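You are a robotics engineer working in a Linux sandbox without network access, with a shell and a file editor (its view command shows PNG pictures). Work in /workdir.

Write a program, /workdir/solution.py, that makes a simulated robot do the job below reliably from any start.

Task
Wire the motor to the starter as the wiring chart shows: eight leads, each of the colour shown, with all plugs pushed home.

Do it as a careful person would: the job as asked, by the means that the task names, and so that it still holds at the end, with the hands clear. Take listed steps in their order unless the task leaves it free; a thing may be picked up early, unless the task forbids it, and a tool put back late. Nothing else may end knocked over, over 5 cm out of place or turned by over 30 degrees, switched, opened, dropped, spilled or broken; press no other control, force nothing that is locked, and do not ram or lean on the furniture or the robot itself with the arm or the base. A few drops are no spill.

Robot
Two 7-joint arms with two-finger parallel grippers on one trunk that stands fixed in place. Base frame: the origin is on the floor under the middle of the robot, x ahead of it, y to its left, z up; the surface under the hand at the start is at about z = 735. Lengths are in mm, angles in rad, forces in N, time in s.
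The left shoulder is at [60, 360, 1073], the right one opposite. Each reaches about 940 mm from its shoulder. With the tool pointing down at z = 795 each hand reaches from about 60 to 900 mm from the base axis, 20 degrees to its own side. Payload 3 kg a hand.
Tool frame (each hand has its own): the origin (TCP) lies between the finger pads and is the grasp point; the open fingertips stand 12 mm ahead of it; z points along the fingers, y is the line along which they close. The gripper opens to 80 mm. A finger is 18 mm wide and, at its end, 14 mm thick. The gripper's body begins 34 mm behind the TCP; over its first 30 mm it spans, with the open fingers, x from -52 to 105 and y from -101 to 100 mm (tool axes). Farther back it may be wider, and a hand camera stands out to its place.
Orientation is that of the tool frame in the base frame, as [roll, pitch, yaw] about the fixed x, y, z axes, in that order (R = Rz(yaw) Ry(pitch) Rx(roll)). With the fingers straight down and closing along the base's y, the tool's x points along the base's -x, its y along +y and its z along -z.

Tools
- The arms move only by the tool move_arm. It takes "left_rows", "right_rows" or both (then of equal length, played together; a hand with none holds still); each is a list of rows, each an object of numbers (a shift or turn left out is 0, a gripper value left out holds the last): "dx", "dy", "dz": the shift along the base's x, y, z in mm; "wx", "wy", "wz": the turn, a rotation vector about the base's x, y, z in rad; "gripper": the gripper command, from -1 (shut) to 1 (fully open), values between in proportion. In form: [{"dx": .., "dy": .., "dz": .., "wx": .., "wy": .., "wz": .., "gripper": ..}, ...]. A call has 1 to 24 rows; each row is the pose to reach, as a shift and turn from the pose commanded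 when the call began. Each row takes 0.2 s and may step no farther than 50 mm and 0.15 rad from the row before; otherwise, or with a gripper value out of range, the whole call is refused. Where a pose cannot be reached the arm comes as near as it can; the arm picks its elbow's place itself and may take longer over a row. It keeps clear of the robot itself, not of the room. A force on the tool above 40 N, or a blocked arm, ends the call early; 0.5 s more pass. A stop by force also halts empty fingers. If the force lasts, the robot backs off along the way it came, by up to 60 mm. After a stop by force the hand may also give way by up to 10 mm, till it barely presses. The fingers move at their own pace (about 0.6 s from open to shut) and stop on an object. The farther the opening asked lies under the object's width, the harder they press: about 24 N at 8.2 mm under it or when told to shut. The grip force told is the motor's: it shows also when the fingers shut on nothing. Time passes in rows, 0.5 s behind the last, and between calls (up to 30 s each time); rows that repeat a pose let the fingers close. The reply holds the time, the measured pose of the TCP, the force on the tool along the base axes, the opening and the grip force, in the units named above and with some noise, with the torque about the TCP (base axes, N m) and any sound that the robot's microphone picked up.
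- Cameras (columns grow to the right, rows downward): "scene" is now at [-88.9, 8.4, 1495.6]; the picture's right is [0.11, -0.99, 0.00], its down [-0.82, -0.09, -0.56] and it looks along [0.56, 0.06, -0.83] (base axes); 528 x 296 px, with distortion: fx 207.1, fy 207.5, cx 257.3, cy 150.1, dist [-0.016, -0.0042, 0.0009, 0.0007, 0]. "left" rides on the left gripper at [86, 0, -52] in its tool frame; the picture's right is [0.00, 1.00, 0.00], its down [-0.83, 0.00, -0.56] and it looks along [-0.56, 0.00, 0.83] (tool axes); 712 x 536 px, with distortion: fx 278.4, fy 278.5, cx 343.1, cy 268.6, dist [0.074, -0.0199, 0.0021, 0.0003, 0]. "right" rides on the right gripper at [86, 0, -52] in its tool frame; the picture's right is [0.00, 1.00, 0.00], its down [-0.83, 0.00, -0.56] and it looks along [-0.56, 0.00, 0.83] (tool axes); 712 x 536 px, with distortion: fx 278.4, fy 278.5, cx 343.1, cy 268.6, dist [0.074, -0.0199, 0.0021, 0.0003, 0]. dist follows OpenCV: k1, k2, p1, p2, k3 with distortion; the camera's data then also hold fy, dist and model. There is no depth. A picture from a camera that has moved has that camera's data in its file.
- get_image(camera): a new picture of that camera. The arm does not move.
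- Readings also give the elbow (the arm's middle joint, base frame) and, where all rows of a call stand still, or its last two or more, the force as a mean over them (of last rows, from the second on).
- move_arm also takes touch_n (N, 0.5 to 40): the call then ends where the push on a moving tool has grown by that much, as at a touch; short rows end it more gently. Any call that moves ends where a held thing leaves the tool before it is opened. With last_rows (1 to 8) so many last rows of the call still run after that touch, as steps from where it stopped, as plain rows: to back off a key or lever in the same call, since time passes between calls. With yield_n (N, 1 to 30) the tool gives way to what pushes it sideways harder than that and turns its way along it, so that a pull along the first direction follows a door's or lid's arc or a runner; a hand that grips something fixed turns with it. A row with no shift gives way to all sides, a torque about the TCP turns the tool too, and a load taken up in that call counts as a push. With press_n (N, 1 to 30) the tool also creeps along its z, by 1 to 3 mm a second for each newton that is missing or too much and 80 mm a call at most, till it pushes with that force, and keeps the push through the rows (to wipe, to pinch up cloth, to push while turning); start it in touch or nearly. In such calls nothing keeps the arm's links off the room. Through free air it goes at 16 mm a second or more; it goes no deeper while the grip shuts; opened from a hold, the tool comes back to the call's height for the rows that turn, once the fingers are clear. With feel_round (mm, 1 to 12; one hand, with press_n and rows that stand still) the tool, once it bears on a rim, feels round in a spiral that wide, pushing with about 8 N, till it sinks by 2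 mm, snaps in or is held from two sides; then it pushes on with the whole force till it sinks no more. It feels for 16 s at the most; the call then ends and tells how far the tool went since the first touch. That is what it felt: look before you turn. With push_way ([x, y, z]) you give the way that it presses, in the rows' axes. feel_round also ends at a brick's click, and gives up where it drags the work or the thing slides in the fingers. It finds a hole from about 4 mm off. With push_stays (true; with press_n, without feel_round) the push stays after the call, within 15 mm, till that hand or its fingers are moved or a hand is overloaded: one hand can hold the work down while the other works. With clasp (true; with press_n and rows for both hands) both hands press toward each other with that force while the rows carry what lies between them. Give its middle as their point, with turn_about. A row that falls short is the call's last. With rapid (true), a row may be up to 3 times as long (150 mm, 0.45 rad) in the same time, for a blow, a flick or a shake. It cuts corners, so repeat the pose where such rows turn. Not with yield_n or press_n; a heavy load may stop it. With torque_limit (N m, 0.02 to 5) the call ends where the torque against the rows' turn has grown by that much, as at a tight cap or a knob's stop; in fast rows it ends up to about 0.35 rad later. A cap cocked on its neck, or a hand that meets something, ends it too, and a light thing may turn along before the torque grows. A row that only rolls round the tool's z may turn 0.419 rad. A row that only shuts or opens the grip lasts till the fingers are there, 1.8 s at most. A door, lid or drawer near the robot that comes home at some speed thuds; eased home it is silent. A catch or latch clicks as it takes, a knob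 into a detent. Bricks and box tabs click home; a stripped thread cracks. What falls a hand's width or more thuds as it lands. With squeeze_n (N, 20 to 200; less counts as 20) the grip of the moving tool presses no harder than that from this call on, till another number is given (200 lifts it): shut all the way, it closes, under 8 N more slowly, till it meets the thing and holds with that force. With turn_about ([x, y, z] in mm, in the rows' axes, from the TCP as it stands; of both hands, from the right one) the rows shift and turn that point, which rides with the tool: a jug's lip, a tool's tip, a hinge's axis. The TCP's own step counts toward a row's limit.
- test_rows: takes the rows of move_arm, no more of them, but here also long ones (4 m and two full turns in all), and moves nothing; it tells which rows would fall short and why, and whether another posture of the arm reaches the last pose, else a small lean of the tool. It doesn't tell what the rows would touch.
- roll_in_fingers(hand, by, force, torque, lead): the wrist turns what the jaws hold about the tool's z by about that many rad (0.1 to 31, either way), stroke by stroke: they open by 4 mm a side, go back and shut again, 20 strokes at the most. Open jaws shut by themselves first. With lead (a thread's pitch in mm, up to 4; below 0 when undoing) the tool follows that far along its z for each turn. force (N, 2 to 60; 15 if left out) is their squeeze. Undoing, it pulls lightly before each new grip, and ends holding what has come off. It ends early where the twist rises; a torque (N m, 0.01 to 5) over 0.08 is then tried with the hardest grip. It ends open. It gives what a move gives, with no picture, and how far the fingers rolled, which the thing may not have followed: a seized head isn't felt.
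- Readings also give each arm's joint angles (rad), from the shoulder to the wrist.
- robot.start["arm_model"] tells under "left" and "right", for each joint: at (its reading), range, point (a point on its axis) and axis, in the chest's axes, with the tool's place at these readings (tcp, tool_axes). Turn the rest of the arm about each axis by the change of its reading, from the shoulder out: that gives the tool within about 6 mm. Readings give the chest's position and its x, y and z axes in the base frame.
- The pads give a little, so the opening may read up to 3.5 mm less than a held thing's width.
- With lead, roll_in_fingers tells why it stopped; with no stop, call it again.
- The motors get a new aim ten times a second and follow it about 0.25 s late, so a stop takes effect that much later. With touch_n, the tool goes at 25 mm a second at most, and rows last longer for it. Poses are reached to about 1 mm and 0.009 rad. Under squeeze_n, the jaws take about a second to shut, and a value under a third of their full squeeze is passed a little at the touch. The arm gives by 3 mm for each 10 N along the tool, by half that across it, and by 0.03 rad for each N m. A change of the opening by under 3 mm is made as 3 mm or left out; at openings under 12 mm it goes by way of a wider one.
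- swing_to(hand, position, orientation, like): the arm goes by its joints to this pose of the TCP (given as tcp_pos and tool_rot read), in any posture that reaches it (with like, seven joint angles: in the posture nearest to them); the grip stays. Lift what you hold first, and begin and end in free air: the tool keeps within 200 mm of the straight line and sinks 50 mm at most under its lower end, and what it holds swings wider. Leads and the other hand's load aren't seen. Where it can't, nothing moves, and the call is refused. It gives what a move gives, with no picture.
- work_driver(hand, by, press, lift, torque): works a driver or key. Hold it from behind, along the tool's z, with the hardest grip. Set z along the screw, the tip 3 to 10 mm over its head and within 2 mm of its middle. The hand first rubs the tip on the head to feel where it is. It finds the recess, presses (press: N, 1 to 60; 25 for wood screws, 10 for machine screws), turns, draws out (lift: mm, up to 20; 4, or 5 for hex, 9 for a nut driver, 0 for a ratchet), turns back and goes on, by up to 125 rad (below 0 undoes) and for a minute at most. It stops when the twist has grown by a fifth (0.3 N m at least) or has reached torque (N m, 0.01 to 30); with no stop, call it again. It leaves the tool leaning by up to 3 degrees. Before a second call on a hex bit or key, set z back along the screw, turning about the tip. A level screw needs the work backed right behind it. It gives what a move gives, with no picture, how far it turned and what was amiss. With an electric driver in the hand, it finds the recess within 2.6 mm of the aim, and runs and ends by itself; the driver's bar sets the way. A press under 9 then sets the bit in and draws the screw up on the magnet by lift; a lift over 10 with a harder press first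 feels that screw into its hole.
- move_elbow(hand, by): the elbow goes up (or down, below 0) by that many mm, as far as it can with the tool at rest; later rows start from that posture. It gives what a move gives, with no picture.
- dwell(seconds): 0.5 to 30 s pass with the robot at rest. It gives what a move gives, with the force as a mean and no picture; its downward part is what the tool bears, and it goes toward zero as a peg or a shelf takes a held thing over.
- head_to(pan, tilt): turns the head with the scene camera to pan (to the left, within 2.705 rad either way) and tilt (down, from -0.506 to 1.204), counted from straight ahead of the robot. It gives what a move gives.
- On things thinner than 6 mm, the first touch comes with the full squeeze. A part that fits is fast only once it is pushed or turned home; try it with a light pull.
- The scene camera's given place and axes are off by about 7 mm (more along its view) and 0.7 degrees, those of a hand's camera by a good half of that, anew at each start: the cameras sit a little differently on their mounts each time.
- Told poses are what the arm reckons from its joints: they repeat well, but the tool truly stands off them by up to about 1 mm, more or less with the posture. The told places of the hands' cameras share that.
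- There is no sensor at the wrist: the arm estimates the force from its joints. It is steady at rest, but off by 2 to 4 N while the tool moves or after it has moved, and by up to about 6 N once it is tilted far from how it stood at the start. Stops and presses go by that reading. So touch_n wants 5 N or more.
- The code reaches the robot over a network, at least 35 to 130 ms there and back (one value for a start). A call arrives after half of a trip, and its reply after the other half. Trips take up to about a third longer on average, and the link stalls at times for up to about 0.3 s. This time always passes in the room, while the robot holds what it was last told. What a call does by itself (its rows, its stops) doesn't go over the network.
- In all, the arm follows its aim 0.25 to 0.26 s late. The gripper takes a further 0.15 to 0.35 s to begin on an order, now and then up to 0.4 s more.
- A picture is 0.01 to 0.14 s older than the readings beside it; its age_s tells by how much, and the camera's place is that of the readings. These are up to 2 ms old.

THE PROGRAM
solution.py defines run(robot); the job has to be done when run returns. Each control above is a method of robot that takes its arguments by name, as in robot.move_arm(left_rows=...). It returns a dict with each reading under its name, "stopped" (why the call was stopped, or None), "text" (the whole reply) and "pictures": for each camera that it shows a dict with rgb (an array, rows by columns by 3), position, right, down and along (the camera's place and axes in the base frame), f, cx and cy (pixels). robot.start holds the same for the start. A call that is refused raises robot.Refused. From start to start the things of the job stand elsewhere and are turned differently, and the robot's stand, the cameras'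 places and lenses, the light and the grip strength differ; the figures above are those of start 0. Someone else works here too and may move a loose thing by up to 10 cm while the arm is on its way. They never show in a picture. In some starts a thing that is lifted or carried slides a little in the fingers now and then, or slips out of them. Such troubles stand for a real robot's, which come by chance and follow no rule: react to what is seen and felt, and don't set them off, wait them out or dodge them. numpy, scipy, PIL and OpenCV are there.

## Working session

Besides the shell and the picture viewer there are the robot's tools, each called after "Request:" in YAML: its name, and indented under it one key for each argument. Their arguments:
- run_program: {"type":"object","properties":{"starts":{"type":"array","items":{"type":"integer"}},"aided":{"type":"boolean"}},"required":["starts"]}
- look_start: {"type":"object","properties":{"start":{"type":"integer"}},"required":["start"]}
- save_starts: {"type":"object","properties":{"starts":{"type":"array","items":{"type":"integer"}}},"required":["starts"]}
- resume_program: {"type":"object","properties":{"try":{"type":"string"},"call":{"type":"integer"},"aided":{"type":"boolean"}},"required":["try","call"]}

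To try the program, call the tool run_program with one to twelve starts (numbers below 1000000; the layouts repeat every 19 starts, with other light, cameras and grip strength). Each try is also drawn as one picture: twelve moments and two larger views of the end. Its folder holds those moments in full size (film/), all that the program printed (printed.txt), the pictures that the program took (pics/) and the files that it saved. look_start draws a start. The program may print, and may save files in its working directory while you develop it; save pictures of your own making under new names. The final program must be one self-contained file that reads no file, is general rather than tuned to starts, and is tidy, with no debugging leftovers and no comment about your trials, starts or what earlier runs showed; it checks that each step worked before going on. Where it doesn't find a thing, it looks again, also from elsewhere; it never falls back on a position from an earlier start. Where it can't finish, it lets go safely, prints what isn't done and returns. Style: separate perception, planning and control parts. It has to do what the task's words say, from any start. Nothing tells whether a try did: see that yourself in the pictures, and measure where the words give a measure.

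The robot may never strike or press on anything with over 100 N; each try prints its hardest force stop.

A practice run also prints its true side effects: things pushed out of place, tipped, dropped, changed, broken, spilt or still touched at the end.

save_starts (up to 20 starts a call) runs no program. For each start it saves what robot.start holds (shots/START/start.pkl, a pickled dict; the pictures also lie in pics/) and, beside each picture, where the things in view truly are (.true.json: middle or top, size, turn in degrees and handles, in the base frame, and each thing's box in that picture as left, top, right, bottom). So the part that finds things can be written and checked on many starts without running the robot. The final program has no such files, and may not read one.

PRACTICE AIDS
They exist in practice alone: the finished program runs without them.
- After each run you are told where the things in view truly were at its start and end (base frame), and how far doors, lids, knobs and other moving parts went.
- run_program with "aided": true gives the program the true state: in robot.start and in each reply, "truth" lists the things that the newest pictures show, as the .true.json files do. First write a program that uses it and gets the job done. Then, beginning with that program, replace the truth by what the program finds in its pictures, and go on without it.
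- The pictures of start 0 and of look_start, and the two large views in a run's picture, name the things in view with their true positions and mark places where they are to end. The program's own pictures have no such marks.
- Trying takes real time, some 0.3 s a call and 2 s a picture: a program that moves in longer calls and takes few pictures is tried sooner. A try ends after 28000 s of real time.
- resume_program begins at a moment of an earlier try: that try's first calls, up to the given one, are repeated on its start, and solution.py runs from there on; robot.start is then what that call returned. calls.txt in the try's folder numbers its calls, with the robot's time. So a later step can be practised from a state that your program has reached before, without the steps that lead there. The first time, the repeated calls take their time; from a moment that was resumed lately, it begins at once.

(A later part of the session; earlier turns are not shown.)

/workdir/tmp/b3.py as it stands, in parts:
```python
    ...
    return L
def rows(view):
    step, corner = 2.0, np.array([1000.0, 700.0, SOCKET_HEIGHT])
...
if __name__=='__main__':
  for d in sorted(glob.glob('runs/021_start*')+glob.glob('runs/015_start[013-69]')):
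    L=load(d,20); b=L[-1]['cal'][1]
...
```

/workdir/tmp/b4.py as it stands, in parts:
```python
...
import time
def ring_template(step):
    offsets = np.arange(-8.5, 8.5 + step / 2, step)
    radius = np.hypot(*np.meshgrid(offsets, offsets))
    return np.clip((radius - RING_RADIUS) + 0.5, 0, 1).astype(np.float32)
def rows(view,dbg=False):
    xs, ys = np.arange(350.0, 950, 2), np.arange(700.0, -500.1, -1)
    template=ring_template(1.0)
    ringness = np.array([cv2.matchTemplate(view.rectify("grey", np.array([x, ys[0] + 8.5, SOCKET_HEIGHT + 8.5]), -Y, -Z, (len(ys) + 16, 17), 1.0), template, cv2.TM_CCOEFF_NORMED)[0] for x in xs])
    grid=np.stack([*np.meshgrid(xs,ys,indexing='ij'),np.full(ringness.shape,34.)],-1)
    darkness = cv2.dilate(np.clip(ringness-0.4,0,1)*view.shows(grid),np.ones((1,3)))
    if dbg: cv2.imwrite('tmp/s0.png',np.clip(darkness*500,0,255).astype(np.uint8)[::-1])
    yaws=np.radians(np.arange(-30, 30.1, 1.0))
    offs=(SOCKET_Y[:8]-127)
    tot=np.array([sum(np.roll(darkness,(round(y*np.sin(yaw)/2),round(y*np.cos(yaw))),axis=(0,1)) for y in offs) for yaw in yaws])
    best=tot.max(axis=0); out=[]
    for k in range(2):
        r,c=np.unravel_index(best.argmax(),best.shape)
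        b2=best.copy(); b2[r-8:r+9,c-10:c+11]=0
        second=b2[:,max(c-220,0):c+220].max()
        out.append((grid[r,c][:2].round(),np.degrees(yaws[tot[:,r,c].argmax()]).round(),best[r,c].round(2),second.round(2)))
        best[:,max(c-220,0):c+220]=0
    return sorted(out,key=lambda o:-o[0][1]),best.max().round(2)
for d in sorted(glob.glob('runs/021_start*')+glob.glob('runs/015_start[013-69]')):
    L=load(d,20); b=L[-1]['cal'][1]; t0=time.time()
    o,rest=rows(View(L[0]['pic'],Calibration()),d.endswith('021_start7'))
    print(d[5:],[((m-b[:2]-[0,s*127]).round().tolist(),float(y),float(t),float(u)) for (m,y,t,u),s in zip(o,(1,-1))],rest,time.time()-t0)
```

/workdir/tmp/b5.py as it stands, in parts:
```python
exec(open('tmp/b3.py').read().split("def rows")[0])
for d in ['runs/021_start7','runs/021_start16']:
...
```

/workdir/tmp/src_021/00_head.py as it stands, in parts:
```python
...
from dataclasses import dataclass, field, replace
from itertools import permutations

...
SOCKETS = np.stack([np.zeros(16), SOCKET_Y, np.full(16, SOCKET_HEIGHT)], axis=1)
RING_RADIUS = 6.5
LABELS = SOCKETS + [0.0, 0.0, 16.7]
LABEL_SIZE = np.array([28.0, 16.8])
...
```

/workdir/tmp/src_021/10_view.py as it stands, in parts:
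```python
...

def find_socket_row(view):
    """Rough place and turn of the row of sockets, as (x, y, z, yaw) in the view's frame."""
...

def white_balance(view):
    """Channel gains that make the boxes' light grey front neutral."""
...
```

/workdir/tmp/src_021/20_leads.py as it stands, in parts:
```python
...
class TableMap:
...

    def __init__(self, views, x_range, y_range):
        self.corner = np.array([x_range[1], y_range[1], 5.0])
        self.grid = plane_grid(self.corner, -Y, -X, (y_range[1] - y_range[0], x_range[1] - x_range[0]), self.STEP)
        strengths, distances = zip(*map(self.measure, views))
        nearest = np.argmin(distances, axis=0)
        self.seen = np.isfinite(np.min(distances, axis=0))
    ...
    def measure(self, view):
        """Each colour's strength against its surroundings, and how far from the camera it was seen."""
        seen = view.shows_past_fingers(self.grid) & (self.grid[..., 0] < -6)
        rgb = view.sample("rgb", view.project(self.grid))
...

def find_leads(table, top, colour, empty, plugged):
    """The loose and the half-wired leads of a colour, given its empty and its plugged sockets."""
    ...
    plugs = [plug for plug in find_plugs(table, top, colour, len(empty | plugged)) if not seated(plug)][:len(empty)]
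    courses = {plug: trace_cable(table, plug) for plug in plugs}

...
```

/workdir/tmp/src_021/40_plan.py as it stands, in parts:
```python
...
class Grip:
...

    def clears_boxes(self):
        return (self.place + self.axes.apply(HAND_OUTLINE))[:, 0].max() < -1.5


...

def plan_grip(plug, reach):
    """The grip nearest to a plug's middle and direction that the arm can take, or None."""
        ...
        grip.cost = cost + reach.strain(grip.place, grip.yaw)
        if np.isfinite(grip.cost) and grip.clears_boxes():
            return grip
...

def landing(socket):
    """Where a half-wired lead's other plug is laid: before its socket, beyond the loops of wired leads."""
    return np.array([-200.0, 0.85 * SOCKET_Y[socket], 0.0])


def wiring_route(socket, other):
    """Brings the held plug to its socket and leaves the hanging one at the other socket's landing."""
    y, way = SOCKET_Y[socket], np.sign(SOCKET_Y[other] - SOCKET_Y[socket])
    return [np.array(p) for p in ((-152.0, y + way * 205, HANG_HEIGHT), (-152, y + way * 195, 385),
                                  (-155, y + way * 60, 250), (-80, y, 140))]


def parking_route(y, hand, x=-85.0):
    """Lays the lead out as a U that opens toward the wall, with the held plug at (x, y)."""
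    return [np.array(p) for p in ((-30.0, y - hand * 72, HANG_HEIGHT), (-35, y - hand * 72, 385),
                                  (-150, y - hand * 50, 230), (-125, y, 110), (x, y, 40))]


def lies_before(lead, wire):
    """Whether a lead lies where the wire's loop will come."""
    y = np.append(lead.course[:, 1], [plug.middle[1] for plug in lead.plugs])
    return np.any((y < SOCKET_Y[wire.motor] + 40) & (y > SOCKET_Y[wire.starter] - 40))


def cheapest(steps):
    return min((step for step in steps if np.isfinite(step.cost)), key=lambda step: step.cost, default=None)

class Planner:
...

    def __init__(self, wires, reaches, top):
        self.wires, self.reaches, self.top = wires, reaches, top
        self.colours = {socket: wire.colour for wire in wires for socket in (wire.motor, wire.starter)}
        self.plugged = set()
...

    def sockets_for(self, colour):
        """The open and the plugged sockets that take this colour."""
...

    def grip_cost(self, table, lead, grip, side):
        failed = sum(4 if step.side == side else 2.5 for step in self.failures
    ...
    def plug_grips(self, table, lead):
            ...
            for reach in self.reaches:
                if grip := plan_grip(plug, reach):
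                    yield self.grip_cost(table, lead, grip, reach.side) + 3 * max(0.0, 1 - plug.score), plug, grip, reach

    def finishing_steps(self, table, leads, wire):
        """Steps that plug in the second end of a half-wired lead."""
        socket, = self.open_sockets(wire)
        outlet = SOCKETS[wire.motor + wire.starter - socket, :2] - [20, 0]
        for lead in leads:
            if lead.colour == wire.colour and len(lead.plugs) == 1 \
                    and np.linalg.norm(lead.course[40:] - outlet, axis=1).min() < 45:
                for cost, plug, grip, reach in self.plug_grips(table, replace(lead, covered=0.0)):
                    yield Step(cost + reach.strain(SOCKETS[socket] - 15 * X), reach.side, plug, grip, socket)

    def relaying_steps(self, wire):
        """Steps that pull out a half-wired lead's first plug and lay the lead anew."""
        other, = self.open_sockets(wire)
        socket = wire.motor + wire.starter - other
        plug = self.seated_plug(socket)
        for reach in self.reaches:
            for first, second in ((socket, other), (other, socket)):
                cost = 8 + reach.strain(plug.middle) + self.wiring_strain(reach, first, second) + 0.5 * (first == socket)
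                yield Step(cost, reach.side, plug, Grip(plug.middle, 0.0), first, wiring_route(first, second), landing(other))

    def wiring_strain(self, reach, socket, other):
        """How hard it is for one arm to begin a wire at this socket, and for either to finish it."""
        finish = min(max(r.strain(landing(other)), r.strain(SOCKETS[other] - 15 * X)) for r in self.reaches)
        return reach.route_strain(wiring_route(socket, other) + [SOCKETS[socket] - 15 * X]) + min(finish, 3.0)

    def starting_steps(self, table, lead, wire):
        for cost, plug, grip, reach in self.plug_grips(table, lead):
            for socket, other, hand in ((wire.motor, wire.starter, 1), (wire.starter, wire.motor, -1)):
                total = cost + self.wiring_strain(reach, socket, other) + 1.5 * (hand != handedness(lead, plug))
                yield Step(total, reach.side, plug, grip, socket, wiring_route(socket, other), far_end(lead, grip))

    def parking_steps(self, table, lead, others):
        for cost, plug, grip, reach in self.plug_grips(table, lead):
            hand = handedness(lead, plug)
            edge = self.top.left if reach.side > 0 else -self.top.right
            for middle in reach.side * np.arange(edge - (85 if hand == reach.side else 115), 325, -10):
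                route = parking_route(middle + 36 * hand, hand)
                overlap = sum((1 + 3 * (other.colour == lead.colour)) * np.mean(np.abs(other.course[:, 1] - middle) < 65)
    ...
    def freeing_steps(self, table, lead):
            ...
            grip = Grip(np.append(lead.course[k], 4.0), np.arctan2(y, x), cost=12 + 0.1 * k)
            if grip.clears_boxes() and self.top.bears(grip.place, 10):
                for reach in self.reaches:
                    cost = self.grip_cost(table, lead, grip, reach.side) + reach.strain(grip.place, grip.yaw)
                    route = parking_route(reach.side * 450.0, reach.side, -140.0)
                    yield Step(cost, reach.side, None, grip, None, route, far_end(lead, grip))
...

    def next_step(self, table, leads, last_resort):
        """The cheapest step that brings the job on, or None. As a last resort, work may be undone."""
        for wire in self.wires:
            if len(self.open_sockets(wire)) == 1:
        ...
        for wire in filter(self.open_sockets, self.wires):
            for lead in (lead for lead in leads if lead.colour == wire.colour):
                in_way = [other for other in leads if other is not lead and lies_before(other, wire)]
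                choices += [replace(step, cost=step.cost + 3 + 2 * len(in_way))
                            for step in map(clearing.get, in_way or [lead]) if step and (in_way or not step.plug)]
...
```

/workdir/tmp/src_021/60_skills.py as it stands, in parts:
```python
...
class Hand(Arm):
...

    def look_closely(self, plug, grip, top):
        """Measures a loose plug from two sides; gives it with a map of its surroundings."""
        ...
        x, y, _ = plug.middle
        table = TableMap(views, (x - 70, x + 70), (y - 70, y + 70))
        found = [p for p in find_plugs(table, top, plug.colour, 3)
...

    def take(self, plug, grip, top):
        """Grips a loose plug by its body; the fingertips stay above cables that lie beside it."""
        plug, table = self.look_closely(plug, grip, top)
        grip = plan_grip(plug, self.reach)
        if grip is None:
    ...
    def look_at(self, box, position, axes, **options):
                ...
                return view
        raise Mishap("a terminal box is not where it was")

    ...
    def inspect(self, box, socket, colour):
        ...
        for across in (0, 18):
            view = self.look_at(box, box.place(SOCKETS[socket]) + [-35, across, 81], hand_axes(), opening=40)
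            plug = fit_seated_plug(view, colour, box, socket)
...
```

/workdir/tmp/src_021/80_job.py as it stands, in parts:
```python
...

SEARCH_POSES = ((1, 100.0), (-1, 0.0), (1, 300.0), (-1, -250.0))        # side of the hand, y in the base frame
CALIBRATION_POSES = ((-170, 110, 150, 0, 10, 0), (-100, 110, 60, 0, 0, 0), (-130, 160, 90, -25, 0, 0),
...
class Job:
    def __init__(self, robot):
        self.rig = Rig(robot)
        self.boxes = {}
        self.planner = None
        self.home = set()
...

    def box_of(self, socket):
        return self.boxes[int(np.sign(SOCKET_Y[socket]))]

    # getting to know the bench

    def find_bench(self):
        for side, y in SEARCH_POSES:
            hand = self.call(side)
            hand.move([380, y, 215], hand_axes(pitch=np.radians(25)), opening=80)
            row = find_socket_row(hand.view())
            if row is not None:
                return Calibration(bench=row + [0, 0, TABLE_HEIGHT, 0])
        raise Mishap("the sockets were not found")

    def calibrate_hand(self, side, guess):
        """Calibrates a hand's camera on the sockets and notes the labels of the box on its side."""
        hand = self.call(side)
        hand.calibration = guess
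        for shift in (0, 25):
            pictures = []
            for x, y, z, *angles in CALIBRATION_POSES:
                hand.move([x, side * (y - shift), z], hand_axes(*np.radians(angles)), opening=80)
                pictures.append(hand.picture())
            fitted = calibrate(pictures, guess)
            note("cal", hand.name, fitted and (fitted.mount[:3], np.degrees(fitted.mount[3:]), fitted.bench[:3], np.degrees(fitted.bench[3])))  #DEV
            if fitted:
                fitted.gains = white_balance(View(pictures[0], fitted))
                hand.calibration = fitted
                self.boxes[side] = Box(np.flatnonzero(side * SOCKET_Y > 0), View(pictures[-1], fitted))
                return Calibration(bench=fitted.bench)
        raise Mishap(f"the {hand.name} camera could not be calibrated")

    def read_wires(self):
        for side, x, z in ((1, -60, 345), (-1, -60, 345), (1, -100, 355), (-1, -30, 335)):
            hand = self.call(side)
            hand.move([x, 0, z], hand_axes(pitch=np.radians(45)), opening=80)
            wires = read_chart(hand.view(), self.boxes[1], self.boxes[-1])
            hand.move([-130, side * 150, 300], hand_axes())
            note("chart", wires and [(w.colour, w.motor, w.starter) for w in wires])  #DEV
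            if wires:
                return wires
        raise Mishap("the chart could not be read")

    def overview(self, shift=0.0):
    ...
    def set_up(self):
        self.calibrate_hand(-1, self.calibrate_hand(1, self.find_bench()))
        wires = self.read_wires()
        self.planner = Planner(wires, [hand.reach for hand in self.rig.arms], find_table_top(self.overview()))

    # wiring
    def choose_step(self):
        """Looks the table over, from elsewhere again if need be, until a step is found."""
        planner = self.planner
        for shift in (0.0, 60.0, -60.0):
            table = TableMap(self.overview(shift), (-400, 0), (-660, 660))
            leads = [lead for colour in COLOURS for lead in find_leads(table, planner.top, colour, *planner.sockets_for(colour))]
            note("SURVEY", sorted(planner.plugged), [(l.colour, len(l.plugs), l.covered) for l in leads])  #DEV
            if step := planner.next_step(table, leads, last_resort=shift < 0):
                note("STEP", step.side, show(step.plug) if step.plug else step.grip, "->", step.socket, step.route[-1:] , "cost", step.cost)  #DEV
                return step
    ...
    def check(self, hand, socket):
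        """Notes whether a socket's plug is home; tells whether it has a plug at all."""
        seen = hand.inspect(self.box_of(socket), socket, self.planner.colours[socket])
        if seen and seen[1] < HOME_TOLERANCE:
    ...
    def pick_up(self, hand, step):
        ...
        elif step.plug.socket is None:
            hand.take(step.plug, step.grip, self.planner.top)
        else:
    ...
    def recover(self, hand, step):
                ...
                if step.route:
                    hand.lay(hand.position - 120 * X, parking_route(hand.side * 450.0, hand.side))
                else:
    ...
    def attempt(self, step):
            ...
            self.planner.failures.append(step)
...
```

```bash
cd /workdir && cat dev/ed.py && cat > tmp/e1.py <<'E'
import sys; sys.path.insert(0,'dev')
from ed import *
f='src/10_view.py'
between(f,'def find_socket_row(view):','def white_balance(view):','''def ring_template(step):
    """A socket's black ring on the light front, and the mask that leaves out its hole."""
    offsets = np.arange(-RING_WINDOW, RING_WINDOW + step / 2, step)
    radius = np.hypot(*np.meshgrid(offsets, offsets)).astype(np.float32)
    return np.clip(radius - RING_RADIUS + 0.5, 0, 1), ((radius > 3.8) & (radius < RING_WINDOW)).astype(np.float32)


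def find_socket_rows(view):
    """For motor and starter, the rough frame (x, y, z, yaw) in which it stands as in SOCKETS; else None."""
    template, _ = ring_template(1.0)
    places = np.array([[(x, y, SOCKET_HEIGHT) for y in range(700, -500, -1)] for x in range(350, 950, 2)])
    size = (places.shape[1] - 1 + 2 * RING_WINDOW, 2 * RING_WINDOW)
    strips = (view.rectify("grey", first + RING_WINDOW * (Y + Z), -Y, -Z, size, 1.0) for first in places[:, 0])
    likeness = np.vstack([cv2.matchTemplate(strip, template, cv2.TM_CCOEFF_NORMED) for strip in strips])
    rings = cv2.dilate(np.maximum(likeness - 0.4, 0) * view.shows(places), np.ones((1, 3)))
    yaws = np.radians(np.arange(-30, 31))
    totals = np.array([sum(np.roll(rings, (round(y * np.sin(yaw) / 2), round(y * np.cos(yaw))), axis=(0, 1))
                           for y in SOCKET_Y[MOTOR] - SOCKET_Y[MOTOR].mean()) for yaw in yaws])
    rows = []
    for _ in range(2):
        turn, row, column = np.unravel_index(totals.argmax(), totals.shape)
        if totals[turn, row, column] < 2.5:
            return None
        rows.append((column, places[row, column], yaws[turn]))
        totals[:, :, max(column - 220, 0):column + 220] = 0
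    return [np.append(middle - hand_axes(yaw).apply(SOCKETS[sockets].mean(axis=0)), yaw)
            for sockets, (_, middle, yaw) in zip((MOTOR, STARTER), sorted(rows, key=lambda found: found[0]))]


def bench_frame(frames):
    """One frame for boxes that stand out of line: as the squarer one is turned, as deep as the rear one."""
    frames = np.array(frames)
    yaw = min(frames[:, 3], key=abs)
    middle = frames[:, :3].mean(axis=0)
    return np.append(middle + np.max((frames[:, :3] - middle) @ heading(yaw)) * heading(yaw), yaw)


def measure_ring(view, socket, reach):
    """Where on the front plane the socket's black ring is seen, or None if it is hidden."""
    step, span = 0.25, RING_WINDOW + reach
    if not view.shows(SOCKETS[socket], margin=15):
        return None
    template, mask = ring_template(step)
    patch = view.rectify("grey", SOCKETS[socket] + span * (Y + Z), -Y, -Z, (2 * span, 2 * span), step)
    found = best_match(patch, template, 0.86, mask)
    return None if found is None else SOCKETS[socket] - (found * step - reach) @ [Y, Z]


def calibrate(pictures, guess, sockets):
    """Fits the camera's mounting and a box's frame to its rings in several pictures; None if that fails."""
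    spread = np.array([6.0, 6, 6, 0.015, 0.015, 0.015])
    fitted = guess
    for reach in (13, 8, 4):
        seen = []
        for picture in pictures:
            view = View(picture, fitted)
            rings = {s: ring for s in sockets if (ring := measure_ring(view, s, reach)) is not None}
            if rings:
                seen.append((picture, list(rings), view.project(np.array(list(rings.values())))))
        found = [socket for _, shown, _ in seen for socket in shown]
        if len(found) < 8:
            return None

        def misfit(p):
            trial = Calibration(p[:6], p[6:])
            errors = [(View(picture, trial).project(SOCKETS[shown]) - pixels).ravel() for picture, shown, pixels in seen]
            return np.concatenate(errors + [0.3 * p[:6] / spread, [0.1 * (p[8] - TABLE_HEIGHT)]])

        result = least_squares(misfit, np.append(fitted.mount, fitted.bench), loss="soft_l1",
                               f_scale=0.4, x_scale=np.append(spread, [5, 5, 5, 0.01]))
        fitted = Calibration(result.x[:6], result.x[6:])
    close = np.abs(result.fun[:2 * len(found)]) < 1.0
    note("rings", len(found), close.mean(), np.abs(result.fun[:2 * len(found)]).max())  #DEV
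    return fitted if close.mean() > 0.92 and set(found) == set(sockets) and len(found) >= 4 * len(pictures) else None


''')
s=open(f).read()
i=s.index('def white_balance(view):')
s=s[:i]+'''def white_balance(view, sockets):
    """Channel gains that make a box's light grey front neutral."""
    front = view.rectify("rgb", SOCKETS[sockets[0]] - 12 * Z, -Y, -Z, (210, 12), 2.0) / view.gains
    colour = np.median(front.reshape(-1, 3), axis=0)
    return colour.mean() / colour


class Box:
    """A terminal box. It stands loose and may slide or be moved, so it is followed by its labels."""
    STEP = 0.4

    def __init__(self, sockets, view):
        """The view is given in the frame in which the box stands as in SOCKETS."""
        self.sockets = sockets
        self.middle = SOCKETS[sockets].mean(axis=0)
        self.pose = np.zeros(3)
        self.lost = False
        self.labels = [self.label(view, socket) for socket in sockets]
        self.lettering = self.label_row(view, self.pose, 0.0)

    @property
    def yaw(self):
        return self.pose[2]

    def place(self, points, pose=None):
        """Where points of the box, given as if it stood as in SOCKETS, are now."""
        x, y, yaw = self.pose if pose is None else pose
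        return self.middle + [x, y, 0] + Rotation.from_rotvec(yaw * Z).apply(points - self.middle)

    def put(self, middle, yaw):
        self.pose, self.lost = np.append((middle - self.middle)[:2], yaw), False

    def label(self, view, socket, margin=0.0):
        size = LABEL_SIZE + 2 * margin
        corner = self.place(LABELS[socket] + size / 2 @ [Y, Z])
        return view.rectify("grey", corner, heading(self.yaw - np.pi / 2), -Z, size, self.STEP)

    def label_row(self, view, pose, margin):
        size = LABEL_SIZE + [np.ptp(SOCKET_Y[self.sockets]) + 2 * margin, 0]
        corner = self.place(LABELS[self.sockets].mean(axis=0) + size / 2 @ [Y, Z], pose)
        return view.rectify("grey", corner, heading(pose[2] - np.pi / 2), -Z, size, 1.0)

    def follow(self, view):
        """Takes the box's pose from a close picture; tells whether enough labels were found for that."""
        for reach in (14.0, 2.8):
            sockets, pixels = [], []
            for socket, label in zip(self.sockets, self.labels):
                found = best_match(self.label(view, socket, reach), label, 0.87)
                if found is not None and view.shows(self.place(LABELS[socket]), margin=20):
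                    sockets.append(socket)
                    pixels.append(view.project(self.place(LABELS[socket] - (found * self.STEP - reach) @ [Y, Z])))
            if len(sockets) < 3:
                return False

            def misfit(pose):
                return np.append(view.project(self.place(LABELS[sockets], pose)) - pixels, 10 * (pose[2] - self.yaw))

            self.pose = least_squares(misfit, self.pose, loss="soft_l1", f_scale=0.4, x_scale=[1, 1, 0.01]).x
        return True

    def search(self, view):
        """Looks for the whole row of labels in a wide picture, after the box has been moved far."""
        margin, matches = 130, []
        for x, yaw in product(np.arange(-130.0, 40, 2), np.radians(np.arange(-30, 31, 1.5))):
            row = self.label_row(view, (x, 0.0, yaw), margin)
            match = cv2.matchTemplate(row, self.lettering, cv2.TM_CCOEFF_NORMED)[0]
            matches.append((match.max(), x, yaw, margin - match.argmax()))
        score, x, yaw, across = max(matches)
        note("search", score, x, np.degrees(yaw), across)  #DEV
        if score > 0.6:
            self.put(self.middle + x * X + across * heading(yaw + np.pi / 2), yaw)


@dataclass
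class Panel:
    """The two terminal boxes as they now stand."""
    motor: Box
    starter: Box

    def box_of(self, socket):
        return self.motor if socket in self.motor.sockets else self.starter

    @property
    def sockets(self):
        return np.vstack([box.place(SOCKETS[box.sockets]) for box in (self.motor, self.starter)])

    def distance(self, points):
        """How far points lie before the boxes' fronts."""
        x, y, _ = self.sockets[::-1].T
        return np.interp(points[..., 1], y, x) - points[..., 0]
'''
open(f,'w').write(s)

f='src/00_head.py'
sub(f,'from itertools import permutations','from itertools import permutations, product')
sub(f,'''RING_RADIUS = 6.5
''','''MOTOR, STARTER = list(range(8)), list(range(8, 16))
RING_RADIUS, RING_WINDOW = 6.5, 8.5
''')

f='src/20_leads.py'
sub(f,'def __init__(self, views, x_range, y_range):','def __init__(self, views, panel, x_range, y_range):')
sub(f,'''        strengths, distances = zip(*map(self.measure, views))
''','''        self.open = panel.distance(self.grid) > 6
        strengths, distances = zip(*map(self.measure, views))
''')
sub(f,'view.shows_past_fingers(self.grid) & (self.grid[..., 0] < -6)','view.shows_past_fingers(self.grid) & self.open')
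between(f,'def find_leads(table, top, colour, empty, plugged):','    courses = {plug: trace_cable','''def find_leads(table, top, colour, loose, outlets):
    """The loose and half-wired leads of a colour, given how many plugs are loose and where the others are."""
    def seated(plug):
        return any(plug.middle[0] > x - 60 and abs(plug.middle[1] - y) < 25 for x, y, _ in outlets)

    plugs = [plug for plug in find_plugs(table, top, colour, loose + len(outlets)) if not seated(plug)][:loose]
''')

f='src/40_plan.py'
sub(f,'''    def clears_boxes(self):
        return (self.place + self.axes.apply(HAND_OUTLINE))[:, 0].max() < -1.5
''','''    def clears(self, panel):
        return panel.distance(self.place + self.axes.apply(HAND_OUTLINE)).min() > 1.5
''')
sub(f,'def plan_grip(plug, reach):','def plan_grip(plug, reach, panel):')
sub(f,'np.isfinite(grip.cost) and grip.clears_boxes():','np.isfinite(grip.cost) and grip.clears(panel):')
between(f,'def landing(socket):','def cheapest(steps):','''def landing(socket):
    """Where a half-wired lead's other plug is laid: before its socket, beyond the loops of wired leads."""
    return np.array([-200.0, 0.85 * socket[1], 0.0])


def wiring_route(socket, other):
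    """Brings the held plug to its socket and leaves the hanging one at the other socket's landing."""
    (x, y, _), way = socket, np.sign(other[1] - socket[1])
    return [np.array(p) for p in ((-152.0, y + way * 205, HANG_HEIGHT), (-152, y + way * 195, 385),
                                  (-155, y + way * 60, 250), (x - 80, y, 140))]


def parking_route(panel, y, hand, distance=85.0):
    """Lays the lead out as a U that opens toward the wall, with the held plug this far before the boxes."""
    front = panel.distance(y * Y)
    return [np.array(p) + front * X for p in ((-30, y - hand * 72, HANG_HEIGHT), (-35, y - hand * 72, 385),
                                              (-150, y - hand * 50, 230), (-125, y, 110), (-distance, y, 40))]


def lies_before(lead, left, right):
    """Whether a lead lies where the loop between two sockets will come."""
    y = np.append(lead.course[:, 1], [plug.middle[1] for plug in lead.plugs])
    return np.any((y < left[1] + 40) & (y > right[1] - 40))


''')
sub(f,'''    def __init__(self, wires, reaches, top):
        self.wires, self.reaches, self.top = wires, reaches, top
''','''    def __init__(self, wires, reaches, panel, top):
        self.wires, self.reaches, self.panel, self.top = wires, reaches, panel, top
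''')
between(f,'    def sockets_for(self, colour):','    def grip_cost(self','''    def leads_on(self, table):
        """The leads on the table that still have a loose plug."""
        leads = []
        for colour in COLOURS:
            sockets = {socket for socket, wanted in self.colours.items() if wanted == colour}
            outlets = self.panel.sockets[list(sockets & self.plugged)]
            leads += find_leads(table, self.top, colour, len(sockets - self.plugged), outlets)
        return leads

    def seated_plug(self, socket):
        box = self.panel.box_of(socket)
        return Plug(self.colours[socket], box.place(SOCKETS[socket] - BODY_FRONT * X), box.yaw, socket=socket)

    def nearest_side(self, socket):
        return min(self.reaches, key=lambda reach: np.linalg.norm(reach.wrist(self.panel.sockets[socket]))).side

    def reseating_step(self, socket):
        """The step that pulls a plug out and pushes it in again."""
        grip = Grip(landing(self.panel.sockets[socket]), 0.0)
        return Step(0.0, self.nearest_side(socket), self.seated_plug(socket), grip, socket)

''')
sub(f,'if grip := plan_grip(plug, reach):','if grip := plan_grip(plug, reach, self.panel):')
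between(f,'    def finishing_steps(self','    def parking_steps(self','''    def finishing_steps(self, table, leads, wire):
        """Steps that plug in the second end of a half-wired lead."""
        socket, = self.open_sockets(wire)
        target, outlet = self.panel.sockets[[socket, wire.motor + wire.starter - socket]] - 20 * X
        for lead in leads:
            if lead.colour == wire.colour and len(lead.plugs) == 1 \\
                    and np.linalg.norm(lead.course[40:] - outlet[:2], axis=1).min() < 45:
                for cost, plug, grip, reach in self.plug_grips(table, replace(lead, covered=0.0)):
                    yield Step(cost + reach.strain(target), reach.side, plug, grip, socket)

    def relaying_steps(self, wire):
        """Steps that pull out a half-wired lead's first plug and lay the lead anew."""
        empty, = self.open_sockets(wire)
        plug = self.seated_plug(wire.motor + wire.starter - empty)
        for reach in self.reaches:
            for first, second in ((plug.socket, empty), (empty, plug.socket)):
                ends = self.panel.sockets[[first, second]]
                cost = 8 + reach.strain(plug.middle) + self.wiring_strain(reach, *ends) + 0.5 * (second == empty)
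                yield Step(cost, reach.side, plug, Grip(plug.middle, plug.yaw), first, wiring_route(*ends),
                           landing(self.panel.sockets[empty]))

    def wiring_strain(self, reach, socket, other):
        """How hard it is for one arm to begin a wire at this socket, and for either to finish it."""
        finish = min(max(r.strain(landing(other)), r.strain(other - 15 * X)) for r in self.reaches)
        return reach.route_strain(wiring_route(socket, other) + [socket - 15 * X]) + min(finish, 3.0)

    def starting_steps(self, table, lead, wire):
        for cost, plug, grip, reach in self.plug_grips(table, lead):
            for first, second, hand in ((wire.motor, wire.starter, 1), (wire.starter, wire.motor, -1)):
                ends = self.panel.sockets[[first, second]]
                total = cost + self.wiring_strain(reach, *ends) + 1.5 * (hand != handedness(lead, plug))
                yield Step(total, reach.side, plug, grip, first, wiring_route(*ends), far_end(lead, grip))

''')
sub(f,'route = parking_route(middle + 36 * hand, hand)','route = parking_route(self.panel, middle + 36 * hand, hand)')
sub(f,'if grip.clears_boxes() and','if grip.clears(self.panel) and')
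sub(f,'parking_route(reach.side * 450.0, reach.side, -140.0)','parking_route(self.panel, reach.side * 450.0, reach.side, 140.0)')
sub(f,'''    def next_step(self, table, leads, last_resort):
        """The cheapest step that brings the job on, or None. As a last resort, work may be undone."""
''','''    def next_step(self, table, last_resort):
        """The cheapest step that brings the job on, or None. As a last resort, work may be undone."""
        leads = self.leads_on(table)
        note("SURVEY", sorted(self.plugged), [(l.colour, len(l.plugs), l.covered) for l in leads])  #DEV
''')
sub(f,'''            for lead in (lead for lead in leads if lead.colour == wire.colour):
                in_way = [other for other in leads if other is not lead and lies_before(other, wire)]
''','''            ends = self.panel.sockets[[wire.motor, wire.starter]]
            for lead in (lead for lead in leads if lead.colour == wire.colour):
                in_way = [other for other in leads if other is not lead and lies_before(other, *ends)]
''')

f='src/60_skills.py'
sub(f,'def look_closely(self, plug, grip, top):','def look_closely(self, plug, grip, panel, top):')
sub(f,'TableMap(views, (x - 70','TableMap(views, panel, (x - 70')
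sub(f,'def take(self, plug, grip, top):','def take(self, plug, grip, panel, top):')
sub(f,'self.look_closely(plug, grip, top)','self.look_closely(plug, grip, panel, top)')
sub(f,'plan_grip(plug, self.reach)','plan_grip(plug, self.reach, panel)')
sub(f,'''        raise Mishap("a terminal box is not where it was")''','''        box.lost = True
        raise Mishap("a terminal box is not where it was")''')
sub(f,'box.place(SOCKETS[socket]) + [-35, across, 81], hand_axes(), opening=40)','box.place(SOCKETS[socket] + [-35, across, 81]), hand_axes(box.yaw), opening=40)')

f='src/80_job.py'
between(f,'    def box_of(self, socket):','    def read_wires(self):','''    # getting to know the bench

    def find_box(self, side):
        """The rough frame in which the box on this side stands as in SOCKETS."""
        for looking_side, y in SEARCH_POSES:
            hand = self.call(looking_side * side)
            hand.move(hand.calibration.to_bench([380, y, TABLE_HEIGHT + 215]), hand_axes(pitch=0.44), opening=80)
            if frames := find_socket_rows(View(hand.picture(), Calibration())):
                return frames[side < 0] + [0, 0, TABLE_HEIGHT, 0]
        raise Mishap("the sockets were not found")

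    def calibrate_hand(self, side, sockets):
        """Calibrates a hand's camera on the box on its side, in that box's frame; gives the box."""
        for shift in (0, 25, -20):
            guess = Calibration(bench=self.find_box(side))
            hand = self.call(side)
            hand.calibration = guess
            pictures = []
            for x, y, z, *angles in CALIBRATION_POSES:
                hand.move([x, side * (y - shift), z], hand_axes(*np.radians(angles)), opening=80)
                pictures.append(hand.picture())
            fitted = calibrate(pictures, guess, sockets)
            note("cal", hand.name, fitted and (fitted.mount[:3], np.degrees(fitted.mount[3:]), fitted.bench[:3], np.degrees(fitted.bench[3])))  #DEV
            if fitted:
                hand.calibration = replace(fitted, gains=white_balance(View(pictures[0], fitted), sockets))
                return Box(sockets, View(pictures[-1], hand.calibration))
        raise Mishap(f"the {hand.name} camera could not be calibrated")

    def calibrate_hands(self):
        """Calibrates both hands and brings them and the boxes into the bench frame."""
        boxes = self.calibrate_hand(1, MOTOR), self.calibrate_hand(-1, STARTER)
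        x, y, _, yaw = bench_frame([hand.calibration.bench for hand in self.rig.arms])
        for hand, box in zip(self.rig.arms, boxes):
            own = hand.calibration
            hand.calibration = replace(own, bench=np.array([x, y, own.bench[2], yaw]))
            box.put(hand.calibration.to_bench(own.to_base(box.middle)), own.bench[3] - yaw)
            note("boxpose", box.pose[:2], np.degrees(box.yaw))  #DEV
        self.panel = Panel(*boxes)

    def find_lost_boxes(self):
        for side, box in ((1, self.panel.motor), (-1, self.panel.starter)):
            for across in (0, 70, -70):
                if box.lost:
                    hand = self.call(side)
                    hand.move(box.middle + [-190, across, 150], hand_axes(pitch=0.25), opening=80)
                    box.search(hand.view())

''')
sub(f,'        self.boxes = {}\n','        self.panel = None\n')
sub(f,'self.boxes[1], self.boxes[-1])','self.panel.motor, self.panel.starter)')
sub(f,'''        self.calibrate_hand(-1, self.calibrate_hand(1, self.find_bench()))
        wires = self.read_wires()
        self.planner = Planner(wires, [hand.reach for hand in self.rig.arms], find_table_top(self.overview()))
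''','''        self.calibrate_hands()
        wires = self.read_wires()
        reaches = [hand.reach for hand in self.rig.arms]
        self.planner = Planner(wires, reaches, self.panel, find_table_top(self.overview()))
''')
between(f,'        planner = self.planner\n        for shift','                note("STEP"','''        for shift in (0.0, 60.0, -60.0):
            table = TableMap(self.overview(shift), self.panel, (-400, 0), (-660, 660))
            if step := self.planner.next_step(table, last_resort=shift < 0):
''')
s=open(f).read().replace('self.box_of(','self.panel.box_of(').replace('step.grip, self.planner.top)','step.grip, self.panel, self.planner.top)').replace('parking_route(hand.side * 450.0, hand.side)','parking_route(self.panel, hand.side * 450.0, hand.side)')
open(f,'w').write(s)
sub(f,'''            self.recover(hand, step)
''','''            self.recover(hand, step)
            self.find_lost_boxes()
''')
sub(f,'''could not be checked: {mishap}.")
''','''could not be checked: {mishap}.")
                self.find_lost_boxes()
''')
sub(f,'SEARCH_POSES = ((1, 100.0), (-1, 0.0), (1, 300.0), (-1, -250.0))        # side of the hand, y in the base frame','SEARCH_POSES = ((1, 60.0), (-1, 60.0), (1, 250.0), (-1, -150.0))')
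E
python3 tmp/e1.py && python3 dev/build.py && sed -n 1,60p src/80_job.py
```

```text
def sub(f,a,b):
    s=open(f).read(); assert s.count(a)==1,(f,a,s.count(a)); open(f,'w').write(s.replace(a,b))
def between(f,a,b,new):
    s=open(f).read(); i=s.index(a); j=s.index(b,i) if b else len(s); open(f,'w').write(s[:i]+new+s[j:])
# ----------------------------------------------------------------------------- the job

SEARCH_POSES = ((1, 60.0), (-1, 60.0), (1, 250.0), (-1, -150.0))
CALIBRATION_POSES = ((-170, 110, 150, 0, 10, 0), (-100, 110, 60, 0, 0, 0), (-130, 160, 90, -25, 0, 0),
                     (-130, 80, 90, 25, 0, 0), (-110, 110, 140, 0, -20, 0), (-140, 110, 130, 0, 0, 18),
                     (-140, 110, 130, 0, 0, -18), (-35, 127, 115, 0, 0, 0))   # x, y, z, yaw, pitch, roll
MOST_STEPS = 70


class Job:
    def __init__(self, robot):
        self.rig = Rig(robot)
        self.panel = None
        self.planner = None
        self.home = set()
        self.steps = 0

    def call(self, side):
        """Sends the other hand out of the way and gives this one."""
        hand, other = self.rig.arms[::side]
        other.withdraw()
        return hand

    # getting to know the bench

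    def find_box(self, side):
        """The rough frame in which the box on this side stands as in SOCKETS."""
        for looking_side, y in SEARCH_POSES:
            hand = self.call(looking_side * side)
            hand.move(hand.calibration.to_bench([380, y, TABLE_HEIGHT + 215]), hand_axes(pitch=0.44), opening=80)
            if frames := find_socket_rows(View(hand.picture(), Calibration())):
                return frames[side < 0] + [0, 0, TABLE_HEIGHT, 0]
        raise Mishap("the sockets were not found")

    def calibrate_hand(self, side, sockets):
        """Calibrates a hand's camera on the box on its side, in that box's frame; gives the box."""
        for shift in (0, 25, -20):
            guess = Calibration(bench=self.find_box(side))
            hand = self.call(side)
            hand.calibration = guess
            pictures = []
            for x, y, z, *angles in CALIBRATION_POSES:
                hand.move([x, side * (y - shift), z], hand_axes(*np.radians(angles)), opening=80)
                pictures.append(hand.picture())
            fitted = calibrate(pictures, guess, sockets)
            note("cal", hand.name, fitted and (fitted.mount[:3], np.degrees(fitted.mount[3:]), fitted.bench[:3], np.degrees(fitted.bench[3])))  #DEV
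            if fitted:
                hand.calibration = replace(fitted, gains=white_balance(View(pictures[0], fitted), sockets))
                return Box(sockets, View(pictures[-1], hand.calibration))
        raise Mishap(f"the {hand.name} camera could not be calibrated")

    def calibrate_hands(self):
        """Calibrates both hands and brings them and the boxes into the bench frame."""
        boxes = self.calibrate_hand(1, MOTOR), self.calibrate_hand(-1, STARTER)
        x, y, _, yaw = bench_frame([hand.calibration.bench for hand in self.rig.arms])
        for hand, box in zip(self.rig.arms, boxes):
            own = hand.calibration
            hand.calibration = replace(own, bench=np.array([x, y, own.bench[2], yaw]))
            box.put(hand.calibration.to_bench(own.to_base(box.middle)), own.bench[3] - yaw)
            note("boxpose", box.pose[:2], np.degrees(box.yaw))  #DEV
```

```bash
cd /workdir && cat > tmp/b6.py <<'E'
exec(open('tmp/b3.py').read().split("def rows")[0])
import sol,time
rng=np.random.default_rng(0)
for d in sorted(glob.glob('runs/021_start*')):
    L=load(d,22)
    frames=find_socket_rows(View(L[0]['pic'],Calibration()))
    for name,socks,k0,fr in (('left',MOTOR,1,frames[0]),('right',STARTER,9,frames[1])):
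        if L[k0]['arm']!=name: continue
        pics=[r['pic'] for r in L[k0:k0+8]]
        old=[r for r in L[17:] if r['arm']==name]
        c=calibrate(pics,Calibration(bench=fr+[0,0,735,0]),socks)
        if c is None: print(d,name,'FAIL'); continue
        out=[d[9:],name[0]]
        if old:
            m,b,g=old[0]['cal']; out+=[c.mount[:3]-m[:3],np.degrees(c.mount[3:]-m[3:]),c.bench[:3]-b[:3],round(np.degrees(c.bench[3]-b[3]),2)]
        c.gains=white_balance(View(pics[0],c),socks)
        if old: out.append(c.gains-g)
        box=Box(socks,View(pics[-1],c))
        for pic in ([L[0]['pic']] if name=='left' else [])+[pics[0]]:
            off=np.array([rng.uniform(-10,100),rng.uniform(-90,90),0,rng.uniform(-.3,.3)])
            c2=replace(c,bench=c.bench+off); 
            c2.bench[:3]+=c.to_base(box.middle)-c2.to_base(box.middle)+off[:3]
            box.search(View(pic,c2)); out.append(np.r_[c2.to_base(box.place(box.middle))[:2]-c.to_base(box.middle)[:2],np.degrees(box.yaw+off[3])].round(1))
        print(*out)
E
timeout 550 python3 tmp/b6.py
```

```text
(no output)
```

```bash
cd /workdir && uptime; export OMP_NUM_THREADS=1; timeout 200 python3 -u -X importtime tmp/b6.py 2>&1 | grep -v "^import time" | head -30; ps aux --sort=-%cpu | head -5 | cut -c1-150
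```

```text
 17:26:03 up  4:01,  0 users,  load average: 0.93, 0.90, 0.75
start10 l [-0.03  0.13 -0.14] [0.07 0.07 0.08] [-0.44  0.17 -0.05] -0.16 [ 0. -0. -0.] [ 0.9 -0.3 -0.8] [-80.   62.5  29.2]
start10 r [-0.37  0.09 -0.01] [-0.09  0.01  0.05] [ 0.6  -0.38  0.26] -0.11 [-0. -0.  0.] [56.7 41.3  1.5]
USER       PID %CPU %MEM    VSZ   RSS TTY      STAT START   TIME COMMAND
agent     5205 16.6  0.1   7112  4228 ?        R    17:29   0:00 ps aux --sort=-%cpu
root         1  0.5  0.2  62280 11528 ?        S<Ll 13:24   1:18 /process_api --firecracker-init --addr 0.0.0.0:2024 --max-ws-buffer-size 32768 --bloc
root      5083  0.4  0.0      0     0 ?        I    17:10   0:05 [kdamond.0]
```

```bash
cd /workdir && cat > tmp/b7.py <<'E'
exec(open('tmp/b3.py').read().split("def rows")[0])
import time,cProfile,pstats
L=load('runs/021_start10',22)
t=time.time(); frames=find_socket_rows(View(L[0]['pic'],Calibration())); print('rows',time.time()-t)
pics=[r['pic'] for r in L[1:9]]
t=time.time(); c=calibrate(pics,Calibration(bench=frames[0]+[0,0,735,0]),MOTOR); print('cal',time.time()-t)
box=Box(MOTOR,View(pics[-1],c))
v=View(pics[0],c)
t=time.time(); 
for k in range(100): r=box.label_row(v,(0,0,0.),130)
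print('row',time.time()-t); t=time.time()
for k in range(100): m=cv2.matchTemplate(r,box.lettering,cv2.TM_CCOEFF_NORMED)
print('match',time.time()-t,m.max())
r0=box.label_row(View(L[0]['pic'],c),(0,0,0.),130)
print(cv2.matchTemplate(r0,box.lettering,cv2.TM_CCOEFF_NORMED).max())
cv2.imwrite('tmp/s0.png',cv2.resize(np.vstack([np.pad(box.lettering,((0,0),(130,130))),r,r0]).clip(0,255).astype(np.uint8),None,fx=3,fy=3))
E
timeout 300 python3 tmp/b7.py
```

```text
rows 4.346177577972412
cal 8.985585689544678
row 0.26341676712036133
match 1.3533661365509033 0.5526304
0.84546643
```

View /workdir/tmp/s0.png

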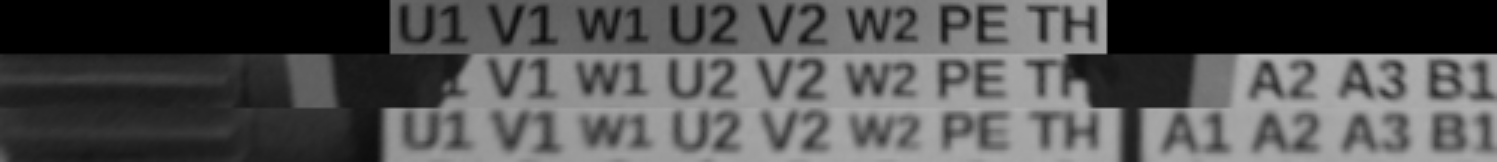

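```bash
cd /workdir && cat > tmp/e2.py <<'E'
import sys; sys.path.insert(0,'dev')
from ed import *
f='src/10_view.py'
sub(f,'    STEP = 0.4\n','    FINE, COARSE = 0.4, 1.5         # the grain of the pictures of one label and of the whole row\n')
s=open(f).read().replace('self.STEP','self.FINE'); open(f,'w').write(s)
sub(f,'heading(pose[2] - np.pi / 2), -Z, size, 1.0)','heading(pose[2] - np.pi / 2), -Z, size, self.COARSE)')
sub(f,'np.arange(-130.0, 40, 2), np.radians(np.arange(-30, 31, 1.5))','np.arange(-120, 30, 2.5), np.radians(np.arange(-30, 31, 2))')
sub(f,'margin - match.argmax()','margin - match.argmax() * self.COARSE')
f='src/80_job.py'
sub(f,'hand.move(box.middle + [-190, across, 150], hand_axes(pitch=0.25), opening=80)','hand.move(box.middle + [-200, across, 180], hand_axes(pitch=SEARCH_PITCH), opening=80)')
sub(f,'hand_axes(pitch=0.44)','hand_axes(pitch=SEARCH_PITCH)')
sub(f,'SEARCH_POSES = ((1, 60.0), (-1, 60.0), (1, 250.0), (-1, -150.0))','''SEARCH_PITCH = np.radians(25)
SEARCH_POSES = ((1, 60.0), (-1, 60.0), (1, 250.0), (-1, -150.0))    # this or the other hand, y in the base frame''')
E
python3 tmp/e2.py; python3 dev/build.py; sed -i "s/for pic in (\[L\[0\]\['pic'\]\] if name=='left' else \[\])+\[pics\[0\]\]:/for pic in ([L[0]['pic']] if name=='left' else []):/" tmp/b6.py; timeout 570 python3 -u tmp/b6.py
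```

```text
start10 l [-0.03  0.13 -0.14] [0.07 0.07 0.08] [-0.44  0.17 -0.05] -0.16 [ 0. -0. -0.] [ 0.  -0.7  0.2]
start10 r [-0.37  0.09 -0.01] [-0.09  0.01  0.05] [ 0.6  -0.38  0.26] -0.11 [-0. -0.  0.]
start11 l [-0.  -0.7  0.2]
start12 l [-0.22  0.28 -0.38] [0.02 0.17 0.05] [-0.51  0.41  0.53] -0.16 [-0.  0.  0.] [-1.4 -0.8 -0.5]
start12 r [-0.51 -0.15  0.13] [-0.03 -0.03  0.07] [-0.01 -0.66  0.03] -0.09 [-0. -0.  0.]
start13 l [ 0.07 -0.03  0.19] [ 0.05 -0.03  0.  ] [ 0.   -0.08 -0.32] 0.04 [ 0. -0. -0.] [-1.9 -2.2 -1.1]
start13 r [-0.08 -0.19  0.01] [-0.03 -0.   -0.02] [-0.05 -0.07 -0.06] 0.02 [-0. -0.  0.]
start14 l [ 0.55 -0.35 -0.12] [-0.1  -0.03 -0.01] [0.12 0.45 0.11] 0.06 [ 0.  0. -0.] [ 0.1 -0.3 -0.1]
start14 r [ 0.1   0.41 -0.14] [ 0.03 -0.05 -0.01] [ 0.2  -0.09  0.27] -0.01 [-0. -0.  0.]
start15 l [ 0.63 -0.27 -0.18] [-0.07 -0.03  0.05] [-0.29  0.47  0.2 ] -0.07 [-0.  0.  0.] [ 0.9 -1.3  1.4]
start15 r [-0.79 -0.41  0.25] [-0.07  0.13  0.01] [ 0.2 -0.3 -0.3] -0.08 [-0.  0. -0.]
start16 l [ 0.2   0.34 -0.53] [-0.    0.05 -0.01] [-0.12  0.41  0.66] -0.04 [-0. -0.  0.] [ 1.4 -2.  -0.2]
start16 r [-0.49 -0.16  0.06] [-0.06  0.03  0.05] [ 0.29 -0.42 -0.02] -0.09 [-0. -0.  0.]
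runs/021_start17 left FAIL
start17 r [-0.52 -0.37 -0.03] [ 0.04 -0.01 -0.  ] [-0.54 -0.53 -0.09] -0.01 [-0. -0.  0.]
start18 l [-0.14 -0.27  0.34] [-0.    0.04 -0.02] [-0.06  0.   -0.41] 0.01 [-0. -0.  0.] [-1.8  1.3 -0.9]
start18 r [ 0.1   0.29 -0.19] [ 0.04 -0.07  0.01] [-0.16 -0.2   0.26] 0.04 [-0. -0.  0.]
start2 l [-0.2   0.34 -0.11] [0.01 0.06 0.  ] [-0.03  0.03  0.34] -0.05 [ 0.  0. -0.] [-1.3 -0.5 -0.9]
start2 r [ 0.03  0.35 -0.18] [ 0.04 -0.06 -0.01] [-0.07 -0.2   0.26] 0.03 [-0. -0.  0.]
start7 l [-0.01  0.16 -0.05] [0.04 0.02 0.07] [-0.24 -0.04  0.07] -0.08 [-0.  0. -0.] [ 0.4  0.4 -0.8]
start7 r [-0.06 -0.05  0.25] [-0.08 -0.02  0.05] [ 0.48 -0.21 -0.03] -0.07 [-0. -0.  0.]
start8 l [-0.01  0.01  0.21] [-0.    0.02 -0.  ] [ 0.06  0.06 -0.1 ] 0.01 [-0. -0.  0.] [-0.1  0.1 -0.5]
start8 r [-0.17 -0.02  0.04] [-0.04  0.01 -0.01] [ 0.14 -0.11  0.09] -0.02 [-0. -0.  0.]
```

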